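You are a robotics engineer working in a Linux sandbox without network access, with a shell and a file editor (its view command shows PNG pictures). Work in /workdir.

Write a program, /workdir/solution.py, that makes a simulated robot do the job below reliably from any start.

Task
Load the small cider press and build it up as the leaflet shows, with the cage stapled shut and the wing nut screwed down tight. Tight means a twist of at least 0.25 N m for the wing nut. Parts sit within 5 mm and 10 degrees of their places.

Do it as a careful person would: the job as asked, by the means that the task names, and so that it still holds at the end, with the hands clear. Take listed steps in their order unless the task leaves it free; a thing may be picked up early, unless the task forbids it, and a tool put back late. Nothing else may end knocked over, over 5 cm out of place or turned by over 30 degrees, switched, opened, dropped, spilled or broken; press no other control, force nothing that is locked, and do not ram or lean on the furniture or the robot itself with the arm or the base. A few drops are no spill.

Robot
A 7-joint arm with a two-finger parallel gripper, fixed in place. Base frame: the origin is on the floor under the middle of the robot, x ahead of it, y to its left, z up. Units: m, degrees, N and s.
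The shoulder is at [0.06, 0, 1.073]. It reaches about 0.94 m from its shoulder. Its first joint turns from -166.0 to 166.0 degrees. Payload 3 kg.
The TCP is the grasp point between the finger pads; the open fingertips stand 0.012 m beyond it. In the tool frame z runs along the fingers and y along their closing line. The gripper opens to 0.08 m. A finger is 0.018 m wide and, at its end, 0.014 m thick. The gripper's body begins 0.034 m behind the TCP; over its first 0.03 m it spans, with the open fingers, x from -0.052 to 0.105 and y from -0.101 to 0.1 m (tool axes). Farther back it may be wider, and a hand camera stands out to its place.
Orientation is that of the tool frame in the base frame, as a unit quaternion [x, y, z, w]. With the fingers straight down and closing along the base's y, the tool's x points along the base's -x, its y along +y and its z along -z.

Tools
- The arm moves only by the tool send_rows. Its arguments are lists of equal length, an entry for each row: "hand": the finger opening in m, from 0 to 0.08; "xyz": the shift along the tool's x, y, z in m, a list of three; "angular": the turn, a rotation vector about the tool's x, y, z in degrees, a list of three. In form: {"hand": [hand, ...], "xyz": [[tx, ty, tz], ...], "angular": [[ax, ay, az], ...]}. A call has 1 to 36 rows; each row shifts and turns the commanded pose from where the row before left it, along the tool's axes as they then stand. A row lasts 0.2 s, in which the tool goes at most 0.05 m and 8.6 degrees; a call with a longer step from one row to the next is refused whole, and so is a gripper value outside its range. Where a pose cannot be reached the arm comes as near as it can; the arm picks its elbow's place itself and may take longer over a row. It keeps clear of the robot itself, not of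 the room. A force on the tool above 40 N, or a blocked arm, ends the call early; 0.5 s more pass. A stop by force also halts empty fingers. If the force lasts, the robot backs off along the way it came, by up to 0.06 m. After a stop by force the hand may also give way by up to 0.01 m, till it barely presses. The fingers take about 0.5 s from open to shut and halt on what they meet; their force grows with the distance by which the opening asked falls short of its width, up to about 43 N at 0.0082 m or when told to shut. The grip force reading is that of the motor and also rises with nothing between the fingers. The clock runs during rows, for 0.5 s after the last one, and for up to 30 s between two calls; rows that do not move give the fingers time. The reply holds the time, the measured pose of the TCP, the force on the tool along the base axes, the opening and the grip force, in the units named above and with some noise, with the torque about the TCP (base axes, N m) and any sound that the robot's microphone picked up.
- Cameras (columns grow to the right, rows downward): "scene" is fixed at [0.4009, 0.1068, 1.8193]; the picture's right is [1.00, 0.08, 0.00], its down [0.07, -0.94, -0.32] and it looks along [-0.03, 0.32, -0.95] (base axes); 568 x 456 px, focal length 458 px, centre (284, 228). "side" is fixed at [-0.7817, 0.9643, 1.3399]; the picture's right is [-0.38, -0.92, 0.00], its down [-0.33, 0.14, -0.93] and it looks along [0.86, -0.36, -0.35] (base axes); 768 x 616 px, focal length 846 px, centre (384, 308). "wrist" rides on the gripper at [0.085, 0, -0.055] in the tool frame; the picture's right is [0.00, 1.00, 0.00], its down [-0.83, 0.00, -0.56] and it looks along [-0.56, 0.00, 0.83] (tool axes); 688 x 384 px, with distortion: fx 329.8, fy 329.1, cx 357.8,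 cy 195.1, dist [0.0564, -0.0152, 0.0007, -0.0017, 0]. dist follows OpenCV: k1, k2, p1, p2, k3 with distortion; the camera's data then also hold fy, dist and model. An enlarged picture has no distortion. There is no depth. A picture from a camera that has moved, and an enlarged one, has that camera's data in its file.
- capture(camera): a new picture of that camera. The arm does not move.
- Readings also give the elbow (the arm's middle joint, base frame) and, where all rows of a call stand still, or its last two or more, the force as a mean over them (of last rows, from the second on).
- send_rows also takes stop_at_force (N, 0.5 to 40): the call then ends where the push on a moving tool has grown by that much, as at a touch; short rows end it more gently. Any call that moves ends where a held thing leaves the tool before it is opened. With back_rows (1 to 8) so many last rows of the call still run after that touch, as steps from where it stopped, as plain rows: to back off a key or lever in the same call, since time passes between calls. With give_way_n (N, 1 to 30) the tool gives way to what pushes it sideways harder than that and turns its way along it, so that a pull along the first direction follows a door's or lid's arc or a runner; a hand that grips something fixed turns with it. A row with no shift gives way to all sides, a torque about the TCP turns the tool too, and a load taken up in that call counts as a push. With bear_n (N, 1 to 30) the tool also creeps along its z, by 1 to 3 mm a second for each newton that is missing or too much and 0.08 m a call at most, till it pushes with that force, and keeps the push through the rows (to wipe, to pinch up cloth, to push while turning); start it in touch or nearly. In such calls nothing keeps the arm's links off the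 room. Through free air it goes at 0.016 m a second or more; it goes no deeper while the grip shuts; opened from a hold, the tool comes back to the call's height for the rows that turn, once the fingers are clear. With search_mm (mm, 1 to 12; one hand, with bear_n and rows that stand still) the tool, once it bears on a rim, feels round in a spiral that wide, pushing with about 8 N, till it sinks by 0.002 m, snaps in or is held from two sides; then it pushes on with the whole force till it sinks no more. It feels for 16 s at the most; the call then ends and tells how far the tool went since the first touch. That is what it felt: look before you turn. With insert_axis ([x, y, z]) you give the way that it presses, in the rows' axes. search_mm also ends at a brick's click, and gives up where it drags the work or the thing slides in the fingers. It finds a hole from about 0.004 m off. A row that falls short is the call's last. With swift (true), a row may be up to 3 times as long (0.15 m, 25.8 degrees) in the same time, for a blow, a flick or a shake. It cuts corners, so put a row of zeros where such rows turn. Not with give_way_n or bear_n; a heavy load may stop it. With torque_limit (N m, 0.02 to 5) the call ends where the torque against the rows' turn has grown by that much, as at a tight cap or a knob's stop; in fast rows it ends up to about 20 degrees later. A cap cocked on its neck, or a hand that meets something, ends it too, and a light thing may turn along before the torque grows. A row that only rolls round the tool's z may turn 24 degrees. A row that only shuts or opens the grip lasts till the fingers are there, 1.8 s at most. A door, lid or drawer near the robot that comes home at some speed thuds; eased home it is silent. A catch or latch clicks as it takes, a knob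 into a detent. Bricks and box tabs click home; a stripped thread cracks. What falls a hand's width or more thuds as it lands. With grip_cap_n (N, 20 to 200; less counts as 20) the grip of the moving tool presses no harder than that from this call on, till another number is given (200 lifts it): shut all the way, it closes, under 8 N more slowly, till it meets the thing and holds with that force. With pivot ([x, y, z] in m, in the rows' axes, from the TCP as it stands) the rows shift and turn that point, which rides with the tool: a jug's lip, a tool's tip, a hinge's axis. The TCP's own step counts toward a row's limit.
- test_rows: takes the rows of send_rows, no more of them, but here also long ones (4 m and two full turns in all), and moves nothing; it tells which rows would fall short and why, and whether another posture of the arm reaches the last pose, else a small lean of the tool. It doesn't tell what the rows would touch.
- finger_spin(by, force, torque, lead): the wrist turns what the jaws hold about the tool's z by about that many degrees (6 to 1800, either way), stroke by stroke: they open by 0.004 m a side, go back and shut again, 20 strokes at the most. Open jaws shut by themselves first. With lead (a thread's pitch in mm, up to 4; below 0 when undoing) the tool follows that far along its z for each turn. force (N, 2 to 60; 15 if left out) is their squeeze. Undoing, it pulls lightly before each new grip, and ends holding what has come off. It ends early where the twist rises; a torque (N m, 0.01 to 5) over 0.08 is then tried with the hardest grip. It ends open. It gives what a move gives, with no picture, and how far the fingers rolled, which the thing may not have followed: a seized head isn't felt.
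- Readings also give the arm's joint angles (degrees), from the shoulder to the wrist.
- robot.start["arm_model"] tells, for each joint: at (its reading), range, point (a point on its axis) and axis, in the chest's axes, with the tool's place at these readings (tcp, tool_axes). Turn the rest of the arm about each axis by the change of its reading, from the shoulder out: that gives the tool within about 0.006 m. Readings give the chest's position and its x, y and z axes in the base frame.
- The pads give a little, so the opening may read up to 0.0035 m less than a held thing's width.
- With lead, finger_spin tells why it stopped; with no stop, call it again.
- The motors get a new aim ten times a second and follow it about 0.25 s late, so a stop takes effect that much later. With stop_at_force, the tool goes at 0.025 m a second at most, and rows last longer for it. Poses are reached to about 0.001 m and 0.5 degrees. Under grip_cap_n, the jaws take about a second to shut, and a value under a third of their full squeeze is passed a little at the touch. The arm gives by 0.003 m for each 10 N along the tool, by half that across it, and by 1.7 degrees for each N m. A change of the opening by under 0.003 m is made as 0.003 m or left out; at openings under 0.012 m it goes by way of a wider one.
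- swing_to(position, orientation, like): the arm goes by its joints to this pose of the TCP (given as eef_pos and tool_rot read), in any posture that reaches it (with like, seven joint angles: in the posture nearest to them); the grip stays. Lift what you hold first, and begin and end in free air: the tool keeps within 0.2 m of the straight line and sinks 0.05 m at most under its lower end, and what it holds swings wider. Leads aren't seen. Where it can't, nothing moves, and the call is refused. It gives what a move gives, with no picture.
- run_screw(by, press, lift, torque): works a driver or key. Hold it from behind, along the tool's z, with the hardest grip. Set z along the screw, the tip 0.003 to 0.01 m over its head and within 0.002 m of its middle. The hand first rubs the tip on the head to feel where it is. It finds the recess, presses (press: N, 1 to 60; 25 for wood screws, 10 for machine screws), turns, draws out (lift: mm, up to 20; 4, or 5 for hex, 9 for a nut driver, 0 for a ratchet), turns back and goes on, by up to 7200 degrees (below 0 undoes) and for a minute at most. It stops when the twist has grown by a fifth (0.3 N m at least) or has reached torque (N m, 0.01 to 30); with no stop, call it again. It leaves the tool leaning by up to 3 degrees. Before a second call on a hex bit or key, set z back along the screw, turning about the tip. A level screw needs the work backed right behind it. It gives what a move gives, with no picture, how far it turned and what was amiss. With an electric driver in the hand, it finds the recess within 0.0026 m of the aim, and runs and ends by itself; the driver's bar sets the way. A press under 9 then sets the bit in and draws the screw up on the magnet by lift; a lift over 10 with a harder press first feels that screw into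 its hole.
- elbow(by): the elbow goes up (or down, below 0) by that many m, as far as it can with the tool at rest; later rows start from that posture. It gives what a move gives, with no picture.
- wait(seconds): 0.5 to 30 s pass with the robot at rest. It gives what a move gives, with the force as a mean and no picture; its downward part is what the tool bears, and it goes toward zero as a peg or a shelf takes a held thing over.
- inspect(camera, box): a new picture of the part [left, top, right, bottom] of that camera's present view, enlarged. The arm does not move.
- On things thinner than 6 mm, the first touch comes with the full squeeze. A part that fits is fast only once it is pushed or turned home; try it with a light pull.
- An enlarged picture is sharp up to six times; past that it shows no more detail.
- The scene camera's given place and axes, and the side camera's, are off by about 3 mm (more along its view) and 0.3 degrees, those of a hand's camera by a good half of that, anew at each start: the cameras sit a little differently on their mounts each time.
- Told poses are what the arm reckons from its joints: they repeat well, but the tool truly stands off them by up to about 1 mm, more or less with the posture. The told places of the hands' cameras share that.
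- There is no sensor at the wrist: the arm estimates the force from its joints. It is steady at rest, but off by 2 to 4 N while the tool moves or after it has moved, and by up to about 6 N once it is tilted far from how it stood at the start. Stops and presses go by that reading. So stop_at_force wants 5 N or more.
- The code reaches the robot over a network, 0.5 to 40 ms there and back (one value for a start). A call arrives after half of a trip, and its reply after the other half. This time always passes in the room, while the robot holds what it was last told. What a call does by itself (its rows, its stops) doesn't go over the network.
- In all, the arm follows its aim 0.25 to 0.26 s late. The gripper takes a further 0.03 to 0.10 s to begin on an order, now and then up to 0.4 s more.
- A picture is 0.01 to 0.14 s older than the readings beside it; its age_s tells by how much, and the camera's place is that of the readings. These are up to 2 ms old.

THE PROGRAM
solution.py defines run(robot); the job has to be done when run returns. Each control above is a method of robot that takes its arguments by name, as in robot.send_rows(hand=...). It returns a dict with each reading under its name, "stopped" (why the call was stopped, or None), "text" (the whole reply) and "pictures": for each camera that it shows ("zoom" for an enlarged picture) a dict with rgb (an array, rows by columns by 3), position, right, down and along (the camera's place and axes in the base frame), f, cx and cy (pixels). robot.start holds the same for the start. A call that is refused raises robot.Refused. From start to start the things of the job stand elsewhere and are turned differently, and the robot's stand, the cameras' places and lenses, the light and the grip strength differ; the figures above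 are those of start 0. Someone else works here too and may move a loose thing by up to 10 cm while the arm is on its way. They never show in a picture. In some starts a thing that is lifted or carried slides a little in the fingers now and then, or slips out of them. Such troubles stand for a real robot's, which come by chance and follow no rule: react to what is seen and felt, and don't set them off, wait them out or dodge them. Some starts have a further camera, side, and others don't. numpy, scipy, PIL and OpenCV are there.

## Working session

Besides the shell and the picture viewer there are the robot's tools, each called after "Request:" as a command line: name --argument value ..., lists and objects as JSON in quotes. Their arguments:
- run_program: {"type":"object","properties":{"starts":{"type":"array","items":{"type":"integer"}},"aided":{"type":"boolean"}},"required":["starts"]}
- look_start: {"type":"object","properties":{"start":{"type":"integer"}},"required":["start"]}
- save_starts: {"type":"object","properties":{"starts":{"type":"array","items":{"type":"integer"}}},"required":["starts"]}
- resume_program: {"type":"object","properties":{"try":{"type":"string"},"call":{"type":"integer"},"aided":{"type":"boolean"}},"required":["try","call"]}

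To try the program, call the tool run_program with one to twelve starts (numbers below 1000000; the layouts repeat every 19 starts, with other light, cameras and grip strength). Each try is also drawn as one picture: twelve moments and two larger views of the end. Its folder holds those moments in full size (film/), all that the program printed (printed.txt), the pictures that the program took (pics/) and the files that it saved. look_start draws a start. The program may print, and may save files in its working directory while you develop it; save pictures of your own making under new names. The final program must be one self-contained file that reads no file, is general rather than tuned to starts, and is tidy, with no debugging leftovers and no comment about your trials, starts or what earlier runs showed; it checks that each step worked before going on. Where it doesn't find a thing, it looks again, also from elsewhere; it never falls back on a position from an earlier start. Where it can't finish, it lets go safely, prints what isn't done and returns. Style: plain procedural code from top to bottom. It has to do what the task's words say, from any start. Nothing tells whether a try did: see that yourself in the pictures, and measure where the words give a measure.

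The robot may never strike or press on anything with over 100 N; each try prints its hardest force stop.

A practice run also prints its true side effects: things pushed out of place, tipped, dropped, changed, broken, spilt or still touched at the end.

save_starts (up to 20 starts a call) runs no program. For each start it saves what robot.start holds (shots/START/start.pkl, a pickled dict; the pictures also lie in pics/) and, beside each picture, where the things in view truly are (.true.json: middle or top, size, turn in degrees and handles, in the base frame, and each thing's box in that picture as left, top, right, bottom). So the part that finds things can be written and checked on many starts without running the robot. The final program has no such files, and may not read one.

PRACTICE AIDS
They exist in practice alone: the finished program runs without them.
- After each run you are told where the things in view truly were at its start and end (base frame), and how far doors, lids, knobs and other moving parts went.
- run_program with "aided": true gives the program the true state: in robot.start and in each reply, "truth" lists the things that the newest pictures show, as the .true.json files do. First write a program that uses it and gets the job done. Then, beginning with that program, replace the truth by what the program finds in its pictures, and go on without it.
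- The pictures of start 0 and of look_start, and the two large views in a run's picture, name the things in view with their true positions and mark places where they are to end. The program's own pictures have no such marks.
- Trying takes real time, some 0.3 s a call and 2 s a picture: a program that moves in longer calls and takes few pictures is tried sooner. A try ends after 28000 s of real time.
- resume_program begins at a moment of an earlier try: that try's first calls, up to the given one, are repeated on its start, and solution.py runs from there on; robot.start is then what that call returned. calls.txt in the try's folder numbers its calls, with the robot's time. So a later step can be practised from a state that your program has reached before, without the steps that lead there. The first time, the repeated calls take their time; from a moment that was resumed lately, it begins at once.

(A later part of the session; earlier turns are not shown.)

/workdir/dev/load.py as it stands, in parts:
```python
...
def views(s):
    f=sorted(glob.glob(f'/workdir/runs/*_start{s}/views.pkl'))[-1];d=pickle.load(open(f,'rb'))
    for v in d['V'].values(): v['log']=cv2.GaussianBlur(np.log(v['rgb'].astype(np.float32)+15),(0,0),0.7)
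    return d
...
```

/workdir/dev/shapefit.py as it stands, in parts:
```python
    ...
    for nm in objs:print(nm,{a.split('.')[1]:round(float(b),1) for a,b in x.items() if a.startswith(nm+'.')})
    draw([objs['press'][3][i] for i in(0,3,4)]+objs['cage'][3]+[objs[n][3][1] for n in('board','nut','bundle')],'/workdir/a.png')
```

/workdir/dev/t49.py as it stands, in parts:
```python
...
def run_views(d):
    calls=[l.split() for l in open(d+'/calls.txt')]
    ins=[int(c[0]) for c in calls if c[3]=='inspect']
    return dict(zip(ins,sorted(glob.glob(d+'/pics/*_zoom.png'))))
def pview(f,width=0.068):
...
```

```bash
cd /workdir; cat src/c_arm.py
```

```text
# ---------------------------------------------------------------- the arm

REACH = 0.7145  # from the shoulder to the wrist joint, with the elbow still a little bent
# The forearm as balls: how far back from the wrist joint, how far along that joint's axis, and the radius.
FOREARM = np.array([[0, 0, 66], [0, 75, 60], [70, 80, 50], [135, 65, 50], [190, 15, 64], [270, 0, 62]]) * MM


def read_arm(w, reply):
    """Take the readings of a reply into the world's state."""
    tool = shift(*reply['eef_pos'])
    tool[:3, :3] = Rotation.from_quat(reply['tool_rot']).as_matrix()
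    w.update(tool=tool, joints=np.array(reply['joint angles'], float), width=reply['grip_width'],
             force=np.array(reply.get('mean force', reply['force']), float), moment=np.array(reply['moment'], float),
             stopped=reply['stopped'], said=reply['text'])


def arm_chain(start):
    """Joint axes and tool pose in the base frame, at the readings of the start."""
    model = start['arm_model']
    chest = shift(*start['chest position'])
    chest[:3, :3] = np.array(start['chest axes']).T
    tool = shift(*model['tcp'])
    tool[:3, :3] = Rotation.from_matrix(np.array(model['tool_axes']).T).as_matrix()
    return dict(at=np.array(model['at']), limits=np.array(model['range']), points=apply(chest, model['point']),
                axes=unit(np.array(model['axis']) @ chest[:3, :3].T), tool=chest @ tool)


def forward(chain, joints):
    """Tool pose, and the point and axis of each joint, at these joint angles."""
    rotation, offset = np.eye(3), np.zeros(3)
    points, axes = np.empty((7, 3)), np.empty((7, 3))
    for i, angle in enumerate(np.radians(joints - chain['at'])):
        points[i], axes[i] = rotation @ chain['points'][i] + offset, rotation @ chain['axes'][i]
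        rotation = rotation @ cv2.Rodrigues(chain['axes'][i] * angle)[0]
        offset = points[i] - rotation @ chain['points'][i]
    moved = shift(*offset)
    moved[:3, :3] = rotation
    return moved @ chain['tool'], points, axes


def solve_joints(chain, pose, joints, swivel=0.8):
    """Joint angles near the given ones that reach a pose with some room to spare, or None."""
    if wrist_distance(chain, pose) > REACH + 0.002:
        return None
    low, high = chain['limits'].T + np.array([[6], [-6]])
    low[3] = 33
    joints, ease = np.clip(joints, low, high), np.array([1, 1, swivel, 1, 1, 1, 1])
    for _ in range(40):
        now, points, axes = forward(chain, joints)
        twist = cv2.Rodrigues(pose[:3, :3] @ now[:3, :3].T)[0].ravel()
        error = np.r_[pose[:3, 3] - now[:3, 3], 0.3 * twist]
        if np.linalg.norm(error) < 0.0005:
            return joints
        jacobian = np.vstack([np.cross(axes, now[:3, 3] - points).T, 0.3 * axes.T]) * ease
        step = jacobian.T @ np.linalg.solve(jacobian @ jacobian.T + 2e-5 * np.eye(6), error) * ease
        joints = np.clip(joints + np.degrees(step) / max(1, np.abs(step).max() / 0.35), low, high)
    return None


def wrist_distance(chain, pose):
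    """The least distance from the shoulder to the wrist joint with the tool at a pose."""
    behind = inverse(pose)[:3] @ np.r_[chain['points'][0], 1] - [0, 0, -0.207]
    return np.hypot(np.hypot(behind[0], behind[1]) - 0.088, behind[2])


def bearing(chain, point):
    """Direction and level distance of a point from the shoulder."""
    x, y = (point - chain['points'][0])[:2]
    return np.degrees(np.arctan2(y, x)), np.hypot(x, y)


def elbow_aside(chain, joints):
    """How far the elbow stands from the upright plane through the shoulder and the wrist."""
    points = forward(chain, joints)[1]
    return abs((points[3] - points[0]) @ turn(z=bearing(chain, points[4])[0])[:3, 1])


def twist_and_lean(pose):
    """Split a tool's orientation into a yaw and a lean from straight down."""
    axis = np.cross([0, 0, -1], pose[:3, 2])
    lean = unit(axis) * np.degrees(np.arccos(np.clip(-pose[2, 2], -1, 1)))
    yaw = yaw_of(turn(*-lean) @ pose)
    return yaw, turn(z=-yaw)[:3, :3] @ lean


def tool_pose(point, yaw, lean=0.0):
    """The tool at a point, its x towards yaw; a lean above 0 lifts the camera's side."""
    return shift(*point) @ turn(z=yaw) @ turn(x=180) @ turn(y=lean)


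def posture(chain, pose):
    """The usual posture for a pose, elbow up, or None where it is out of reach."""
    azimuth = bearing(chain, apply(pose, [0, 0, -0.207]))[0]
    roll = wrap(225 + azimuth - twist_and_lean(pose)[0]) - 45
    for seed in [roll] + ([roll - 360 * np.sign(roll + 45)] if abs(roll + 45) > 150 else []):
        joints = solve_joints(chain, pose, np.array([azimuth, 35, 0, 90, 0, 55, seed]), swivel=0.2)
        if joints is not None and elbow_aside(chain, joints) < 0.08:
            return joints
    return None


def arm_clearance(chain, joints, obstacles, most):
    """The least gap between the forearm and wrist, taken as balls, and the obstacles or the bench."""
    _, points, axes = forward(chain, joints)
    balls = np.vstack([points[4] + FOREARM[:, :2] @ [-axes[4], axes[5]], points[6] - np.outer([0.09, 0.145], axes[6])])
    radii = np.r_[FOREARM[:, 2], 0.052, 0.054]
    for shape, pose in obstacles:
        local = apply(inverse(pose), balls)
        for ball, radius in zip(local, radii):
            if np.linalg.norm(ball - shape['middle']) < shape['radius'] + radius + most:
                nearest = np.linalg.norm(ball - shape['probes'], axis=1).min()
                if shape['radius'] > 0.2:
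                    nearest = min(nearest, gap_to_points(shape, ball[None], 0.1))
                most = min(most, nearest - radius)
    return min(most, (balls[:, 2] - radii).min() - BENCH)


def send(w, poses, opening=None, **options):
    """Send one row for each pose. Returns False if the call was stopped."""
    if opening is not None:
        w['opening'] = float(np.clip(opening, 0, 0.08))
    for first in range(0, len(poses), 36):
        rows = poses[first:first + 36]
        steps = [inverse(a) @ b for a, b in zip([w['aim']] + rows, rows)]
        read_arm(w, w['robot'].send_rows(hand=[w['opening']] * len(steps), xyz=[s[:3, 3].tolist() for s in steps],
                                         angular=[rotation_of(s).tolist() for s in steps], **options))
        distance, angle = apart(rows[-1], w['tool'])
        if w['stopped'] or distance > 0.012 or angle > 4:
            w['aim'] = w['tool']
            return False
        w['aim'] = rows[-1]
        if 'leant on' in w['said']:
            w['stopped'] = 'the arm touched something'
            return False
    return True


def move(w, poses, step=0.04, opening=None, **options):
    """Go through the poses in rows of at most this length (one, or one for each pose). Returns False if stopped on the way."""
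    poses = [w['aim']] + list(poses)
    distances, angles = np.transpose(list(map(apart, poses, poses[1:])))
    lengths = np.maximum(distances / step, angles / np.minimum(8, 1 + 250 * step))
    rows, done = [], 0
    for i in range(1, len(poses)):
        bends = i == len(poses) - 1 or unit(poses[i][:3, 3] - poses[i - 1][:3, 3]) @ unit(poses[i + 1][:3, 3] - poses[i][:3, 3]) < 0.95
        if bends:
            marks = np.r_[0, np.cumsum(lengths[done:i])] + 1e-9 * np.arange(i - done + 1)
            count = max(1, int(np.ceil(marks[-1] - 1e-6)))
            for place in np.interp(np.arange(1, count + 1) * marks[-1] / count, marks, np.arange(done, i + 1)):
                k = min(int(place), i - 1)
                rows.append(between(poses[k], poses[k + 1], place - k))
            done = i
    return send(w, rows, opening, **options)


def settle(w):
    """In free air, take up what is left between the pose aimed at and the one reached."""
    goal = w['aim']
    for _ in range(2):
        distance, angle = apart(goal, w['tool'])
        if distance < 0.0006 and angle < 0.45:
            break
        w['aim'] = between(goal, w['tool'], 0.8)
        if not send(w, [goal, goal], stop_at_force=8):
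            break


def set_fingers(w, opening, **options):
    send(w, [w['aim']], opening, **options)


def obstacles_of(w, without=()):
    return [body(t) for t in w['things'] if t is not w['held'] and not any(t is other for other in without)]


def carried(w, tool):
    """The gripper and what it holds, with the tool at a pose."""
    bodies = gripper(tool, max(w['width'], w['opening']))
    if w['held']:
        bodies.append((SHAPES[w['held']['kind']], tool @ w['held']['in_hand']))
    return bodies


# ---------------------------------------------------------------- finding a way

PER_DEGREE = 0.004  # a state is the tool's point, yaw and lean, the angles counted as this many m a degree


def state_of(chain, pose, joints):
    """The state of a pose. Its yaw is not wrapped, so that it tells how the last joint stands."""
    yaw, lean = twist_and_lean(pose)
    near = 180 + bearing(chain, pose[:3, 3])[0] - joints[6]
    return np.r_[pose[:3, 3], np.r_[near + wrap(yaw - near), lean[:2]] * PER_DEGREE]


def pose_of(state):
    return shift(*state[:3]) @ turn(z=state[3] / PER_DEGREE) @ turn(*state[4:] / PER_DEGREE) @ turn(x=180)


def room_at(w, pose, obstacles):
    bodies = carried(w, pose)
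    return min(clearance(bodies, obstacles), lowest(bodies), bearing(w['chain'], pose[:3, 3])[1] - 0.3)


def joints_at(w, state, obstacles, joints=None):
    """Joint angles that reach a state with the arm clear, or None."""
    chain, azimuth = w['chain'], bearing(w['chain'], state[:3])[0]
    if joints is None:
        joints = np.array([azimuth, 35, 0, 90, 0, 55, 180 + azimuth - state[3] / PER_DEGREE])
    joints = solve_joints(chain, pose_of(state), joints, swivel=0.4)
    return joints if joints is not None and arm_clearance(chain, joints, obstacles, 0.005) >= 0.004 else None


def leg_between(w, a, b, obstacles, needed):
    """The (pose, room) pairs along a straight line between two (state, joints), or else the state at which it is blocked."""
    (start, joints), (end, last_joints) = a, b
    length, done, states, rooms = np.linalg.norm(end - start), 0.0, [], [0.008]
    while done < length:
        done = min(length, done + max(0.008, 1.6 * rooms[-1]))
        states.append(start + (end - start) * done / length)
        rooms.append(room_at(w, pose_of(states[-1]), obstacles))
        if rooms[-1] < needed(states[-1]):
            return None, states[-1]
    for state in states:
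        joints = joints_at(w, state, obstacles, joints)
        if joints is None:
            return None, state
    if abs(joints[6] - last_joints[6]) > 90:
        return None, (start + end) / 2
    return list(zip(map(pose_of, states), rooms[1:])), None


def passing(points, point):
    """For each two points, how near the line between them comes to a third."""
    lines, offsets = points - points[:, None], (point - points)[:, None]
    shares = np.clip((lines * offsets).sum(2) / ((lines ** 2).sum(2) + 1e-12), 0, 1)
    return np.linalg.norm(offsets - shares[..., None] * lines, axis=2)


def states_round_press(w, start, end):
    """States for carrying a part low: on rings round the press, and just outside it before the end."""
    press = w['press']['pose']
    middle = apply(pose_of(end) @ w['held']['in_hand'], SHAPES[w['held']['kind']]['middle'])
    first, last = bearing_from(press, start), bearing_from(press, middle)
    states = [end + np.r_[distance * turn(z=last)[:2, 0], 0.004, 0, 0, 0] for distance in (0.05, 0.1, 0.15)]
    for sweep in {wrap(last - first), (last - first) % 360, -((first - last) % 360)}:
        shares = np.linspace(0, 1, int(abs(sweep) / 45) + 2) if abs(sweep) < 250 else []
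        for share, radius, z in product(shares, (0.14, 0.21), end[2] + np.array([0.005, 0.06])):
            states.append(np.r_[press[:2, 3] + radius * turn(z=first + share * sweep)[:2, 0], z, (start + share * (end - start))[3:]])
    return states


def via_states(w, nodes, attempt, keep_low):
    """States that a way may pass: at first in rows above the straight line, then scattered about those known to be free."""
    chain, start, end = w['chain'], nodes[0][0], nodes[1][0]
    low, high = sorted((start[2], end[2]))
    if attempt == 0:
        heights = np.unique(np.r_[np.arange(high, low - 0.001, -0.035), np.arange(high, high + (0.11 if keep_low else 0.2), 0.035)])
        shares = np.linspace(0, 1, int(np.clip(np.linalg.norm(end - start) / 0.13, 2, 7)) + 1)
        states = [(start + share * (end - start)) * [1, 1, 0, 1, 1, 1] + [0, 0, z, 0, 0, 0] for share in shares for z in heights]
        states = np.array(states + (states_round_press(w, start, end) if keep_low else []))
        pulls = np.zeros(len(states))
    else:
        chance = np.random.default_rng(attempt)
        states = np.array([nodes[i][0] for i in chance.integers(len(nodes), size=50)])
        states += chance.normal([0, 0, 0.015, 0, 0, 0], [0.025, 0.025, 0.025, 0.06, 0.01, 0.03], states.shape)
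        pulls = chance.uniform(0, 0.06, len(states))
    for state, pull in zip(states, pulls):
        azimuth, radius = bearing(chain, state[:3])
        wanted = max(radius - pull, min(0.42, bearing(chain, start[:3])[1], bearing(chain, end[:3])[1]))
        state[:2] += (wanted - radius) * turn(z=azimuth)[:2, 0]
    return states


def find_way(w, goal, goal_joints, keep_low=False):
    """A short and low way to the goal, as (pose, room) pairs, or None.

    The best way through a net of states is tried leg by leg, and those near a
    block are shunned. Above its ends a way may be as narrow as it is there.
    """
    chain, obstacles = w['chain'], obstacles_of(w)
    nodes = [(state_of(chain, pose, joints), joints) for pose, joints in ((w['aim'], w['joints']), (goal, goal_joints))]
    columns = [[room_at(w, raised(pose, height), obstacles) for height in np.arange(0, 0.1, 0.015)] for pose in (w['aim'], goal)]
    ends = [(state, min(rooms[0], max(min(rooms), 0.003)) - 0.0015) for (state, _), rooms in zip(nodes, columns)]
    legs = {}

    def needed(state):
        return min(0.016, *(room + 0.25 * np.linalg.norm(np.delete(state - end, 2)) for end, room in ends))

    for attempt in range(2 if keep_low else 7):
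        for state in via_states(w, nodes, attempt, keep_low):
            joints = joints_at(w, state, obstacles) if room_at(w, pose_of(state), obstacles) >= needed(state) else None
            if joints is not None:
                nodes.append((state, joints))
        states = np.array([state for state, _ in nodes])
        lengths, heights = np.linalg.norm(states - states[:, None], axis=2), (states[:, 2] + states[:, 2:3]) / 2 - states[:, 2].min()
        plain = 0.02 + lengths * (1 + (15 if keep_low else 4) * heights * bool(w['held']) + (1 + attempt) * lengths)
        if keep_low:
            radii = np.linalg.norm(states[:, :2] - w['press']['pose'][:2, 3], axis=1).clip(0, 0.1)
            plain += 10 * (passing(states[:, :2], w['press']['pose'][:2, 3]) < 0.8 * np.minimum(radii, radii[:, None]))
        costs = plain + 0.1 * sum(passing(states, block) < 0.025 for _, block in legs.values() if block is not None)
        for _ in range(80):
            for pair, (_, block) in legs.items():
                costs[pair] = plain[pair] if block is None else np.inf
            before, route = dijkstra(costs, indices=0, return_predecessors=True)[1], [1]
            if before[1] < 0:
                break
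            while route[0]:
                route.insert(0, before[route[0]])
            for pair in zip(route, route[1:]):
                if pair not in legs:
                    legs[pair] = leg_between(w, nodes[pair[0]], nodes[pair[1]], obstacles, needed)
                if legs[pair][1] is not None:
                    costs += 0.1 * (passing(states, legs[pair][1]) < 0.025)
                    break
            else:
                return [step for pair in zip(route, route[1:]) for step in legs[pair][0]]
    return None


def set_elbow(w):
    """Bring the elbow, which drifts as the tool moves, back to its usual place. Small swings keep the tool where it is."""
    chain, aim, first = w['chain'], w['aim'], w['joints']
    usual = posture(chain, aim)
    if usual is None or np.linalg.norm(forward(chain, usual)[1] - forward(chain, first)[1], axis=1)[3:5] @ [0.25, 1] < 0.012:
        return
    for share in np.linspace(0, 1, int(np.abs(usual - first).max() / 12) + 2)[1:]:
        like = solve_joints(chain, aim, first + share * (usual - first))
        if like is None or np.abs(like - w['joints']).max() > 25 or w['stopped']:
            return
        try:
            read_arm(w, w['robot'].swing_to(position=aim[:3, 3].tolist(), like=like.tolist(),
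                                            orientation=Rotation.from_matrix(aim[:3, :3]).as_quat().tolist()))
        except w['robot'].Refused:
            return
        w['aim'] = w['tool'] if w['stopped'] else aim


def safe_stretch(w, way):
    """How many steps of a way the arm can take before its drifting elbow has to be brought back."""
    chain, joints, obstacles = w['chain'], w['joints'], obstacles_of(w)
    for count, (pose, _) in enumerate(way):
        joints = solve_joints(chain, pose, joints, swivel=0.95)
        if count and (joints is None or elbow_aside(chain, joints) > 0.12):
            return count
        if joints is None:
            return 1
        room = arm_clearance(chain, joints, obstacles, 0.015)
        usual = posture(chain, pose) if room < 0.015 else None
        if usual is not None and arm_clearance(chain, usual, obstacles, 0.02) > room + 0.004:
            return max(1, count)
    return len(way)


def travel(w, goal):
    """Go to a pose round everything, slowly where there is little room. Returns False if it doesn't get there."""
    goal_joints = posture(w['chain'], goal)
    for _ in range(0 if goal_joints is None else 3):
        way, arrived = (w['held'] and find_way(w, goal, goal_joints, True)) or find_way(w, goal, goal_joints), True
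        if way is None:
            return False
        while way and arrived:
            count = safe_stretch(w, way)
            poses, rooms = zip(*way[:count])
            way, arrived = way[count:], move(w, poses, np.clip(2.2 * np.array(rooms), 0.008, 0.028 if w['held'] else 0.045))
            if not w['stopped']:
                set_elbow(w)
            if w['stopped']:
                return False
        if arrived:
            return True
    return False
```

```bash
cd /workdir; export OMP_NUM_THREADS=1 OPENBLAS_NUM_THREADS=1; cat dev/load.py; cat > dev/t61.py <<'E'
# t61.py RUN first last : contact sheet of the zoom pictures of a final-build run between two calls
import sys,glob,json,cv2,numpy as np
d='/workdir/runs/'+sys.argv[1]; a,b=map(int,sys.argv[2:4])
calls=[l.split() for l in open(d+'/calls.txt')]
ins=[int(c[0]) for c in calls if c[3]=='inspect']
m=dict(zip(ins,sorted(glob.glob(d+'/pics/*_zoom.png'))))
ims=[]
for c,f in m.items():
    if a<=c<=b:
        j=json.load(open(f[:-3]+'json')); im=cv2.imread(f); im=cv2.resize(im,(480,270),interpolation=cv2.INTER_AREA)
        cv2.putText(im,f"{c} {np.round(j['position'],2)}",(4,16),0,0.5,(0,255,255),1); ims.append(im)
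while len(ims)%3: ims.append(ims[0]*0)
cv2.imwrite('/workdir/a.png',np.vstack([np.hstack(ims[i:i+3]) for i in range(0,len(ims),3)]))
E
python3 dev/t61.py 073_start115 175 232; cp a.png b.png; sed -n 150,227p runs/073_start117/calls.txt | awk '{printf "%s | ", $0} END {print ""}' | cut -c1-3000; python3 dev/t61.py 073_start117 165 227
```

```text
import glob,sys,pickle,json
for _f in sorted(glob.glob('/workdir/src/*.py')): exec(compile(open(_f).read(),_f,'exec'))
NAMES={'pulp bundle':('bundle',31),'cage half':('cage',34.4),'cage staple':('staple',0),'half-moon board':('board',31),'press block':('block',0),'pressure plate':('plate',0),'wing nut':('nut',0),'staple block':('holder',0)}
def from_truth(t):
    k,o=NAMES[t['name']]
    return dict(kind=k,pose=shift(t['centre'][0],t['centre'][1],t['foot_top_z'][0]+(0.021 if k=='staple' else 0))@turn(z=t['yaw'])@shift(y=-o*MM))
def truth(s):
    T={}
    for c in ['scene','wrist','side']:
        for t in json.load(open(f'/workdir/shots/{s}/pics/000_{c}.true.json'))['things']:T[(t['name'],tuple(t['centre']))]=t
    L=[from_truth(t) for t in T.values() if t['name']!='staple block']
    st=[t for t in L if t['kind']=='staple'];h=between(st[0]['pose'],st[1]['pose'],.5);h[2,3]=.74
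    return L+[dict(kind='holder',pose=h)]
def start(s): return pickle.load(open(f'/workdir/shots/{s}/start.pkl','rb'))
def views(s):
    f=sorted(glob.glob(f'/workdir/runs/*_start{s}/views.pkl'))[-1];d=pickle.load(open(f,'rb'))
    for v in d['V'].values(): v['log']=cv2.GaussianBlur(np.log(v['rgb'].astype(np.float32)+15),(0,0),0.7)
    return d
def save(name,ims,cols=3,scale=1):
    from PIL import Image
    ims=[cv2.resize(i,None,fx=scale,fy=scale,interpolation=cv2.INTER_AREA) if scale!=1 else i for i in ims]
    H=max(i.shape[0] for i in ims);W=max(i.shape[1] for i in ims);R=-(-len(ims)//cols);o=np.zeros((R*H,cols*W,3),np.uint8)
    for k,i in enumerate(ims):o[k//cols*H:k//cols*H+i.shape[0],k%cols*W:k%cols*W+i.shape[1]]=i
    Image.fromarray(o).save('/workdir/'+name)
def draw(view,bodies,im=None,col=(0,255,0),k=1,r=0):
    im=cv2.resize(view['rgb'],None,fx=k,fy=k,interpolation=cv2.INTER_CUBIC) if im is None else im
    for sh,p in bodies:
        px=seen_edges(view,sh,p,most=2000)[1]*k
        for x,y in px.astype(int): im[y:y+1+(k>1),x:x+1+(k>1)]=col
    return im
def world(s):
    FX=pickle.load(open('/workdir/dev/fixed.pkl','rb'))[s];st=start(s)
    P=dict(kind='press',pose=pickle.load(open('/workdir/dev/press.pkl','rb'))[s])
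    w=dict(edge=.238,chain=arm_chain(st),held=None,grasps={},press=P,things=[P,dict(kind='leaflet',pose=FX['leaflet'])]+truth(s),opening=.08)
    w['bench']=cv2.convexHull(np.vstack([apply(t['pose'],SHAPES[t['kind']]['corners'])[:,:2] for t in w['things']]).astype(np.float32))
    read_arm(w,st);w['aim']=w['tool'];return w
def vload(run,i):
    d=pickle.load(open(sorted(glob.glob(f'/workdir/runs/{run}*/v{i:03d}.pkl'),key=len)[0],'rb'));d['rgb']=cv2.imdecode(d['png'],1)
    d['log']=cv2.GaussianBlur(np.log(d['rgb'].astype(np.float32)+15),(0,0),0.7);d['hand']=fingers(d['tool'],d['width']) if 'tool' in d else []
    return d
def vbodies(v): return [(SHAPES[t['kind']],v['tool']@t['in_hand'] if i in v['held'] else t['pose']) for i,t in enumerate(v['things'])]
def vdraw(v,k=1):
    im=cv2.resize(v['rgb'],None,fx=k,fy=k,interpolation=cv2.INTER_CUBIC);B=vbodies(v)
    for i,(sh,p) in enumerate(B):
        for x,y in (seen_edges(v,sh,p,B[:i]+B[i+1:]+v['hand'],most=900)[1]*k).astype(int): im[y,x]=(0,255,0)
    return im
def show(run,ids,cols=3,over=True,k=1): save('a.png',[vdraw(vload(run,i),k) if over else vload(run,i)['rgb'] for i in ids],cols)
150 233.2 s inspect | 151 234.7 s send_rows | 152 235.6 s send_rows | 153 238.6 s send_rows | 154 239.9 s send_rows | 155 241.4 s send_rows | 156 242.6 s send_rows | 157 242.6 s inspect | 158 252.5 s send_rows | 159 253.5 s swing_to | 160 254.5 s swing_to | 161 255.7 s send_rows | 162 255.8 s inspect | 163 258.5 s send_rows | 164 258.5 s inspect | 165 260.4 s send_rows | 166 261.6 s send_rows | 167 263.5 s send_rows | 168 263.6 s inspect | 169 268.8 s send_rows | 170 268.9 s inspect | 171 270.4 s send_rows | 172 274.2 s send_rows | 173 275.3 s send_rows | 174 276.8 s send_rows | 175 278.0 s send_rows | 176 278.0 s inspect | 177 282.0 s send_rows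 | 178 283.0 s send_rows | 179 283.0 s inspect | 180 285.8 s send_rows | 181 285.8 s inspect | 182 287.7 s send_rows | 183 288.7 s send_rows | 184 289.6 s send_rows | 185 291.6 s send_rows | 186 291.6 s inspect | 187 294.0 s send_rows | 188 294.9 s send_rows | 189 296.5 s send_rows | 190 297.2 s send_rows | 191 298.6 s send_rows | 192 298.7 s inspect | 193 306.7 s send_rows | 194 307.8 s swing_to | 195 308.8 s swing_to | 196 310.5 s send_rows | 197 314.6 s send_rows | 198 317.4 s send_rows | 199 318.1 s send_rows | 200 319.7 s send_rows | 201 321.0 s send_rows | 202 321.9 s send_rows | 203 323.5 s send_rows | 204 324.4 s send_rows | 205 326.1 s send_rows | 206 327.0 s swing_to | 207 327.9 s swing_to | 208 328.0 s inspect | 209 340.8 s send_rows | 210 340.9 s inspect | 211 345.6 s send_rows | 212 348.9 s send_rows | 213 348.9 s inspect | 214 362.0 s send_rows | 215 362.1 s inspect | 216 366.9 s send_rows | 217 369.9 s send_rows | 218 370.0 s inspect | 219 383.2 s send_rows | 220 383.3 s inspect | 221 388.1 s send_rows | 222 391.1 s send_rows | 223 391.2 s inspect | 224 404.9 s send_rows | 225 404.9 s inspect | 226 409.9 s send_rows | 227 411.0 s send_rows | 
```

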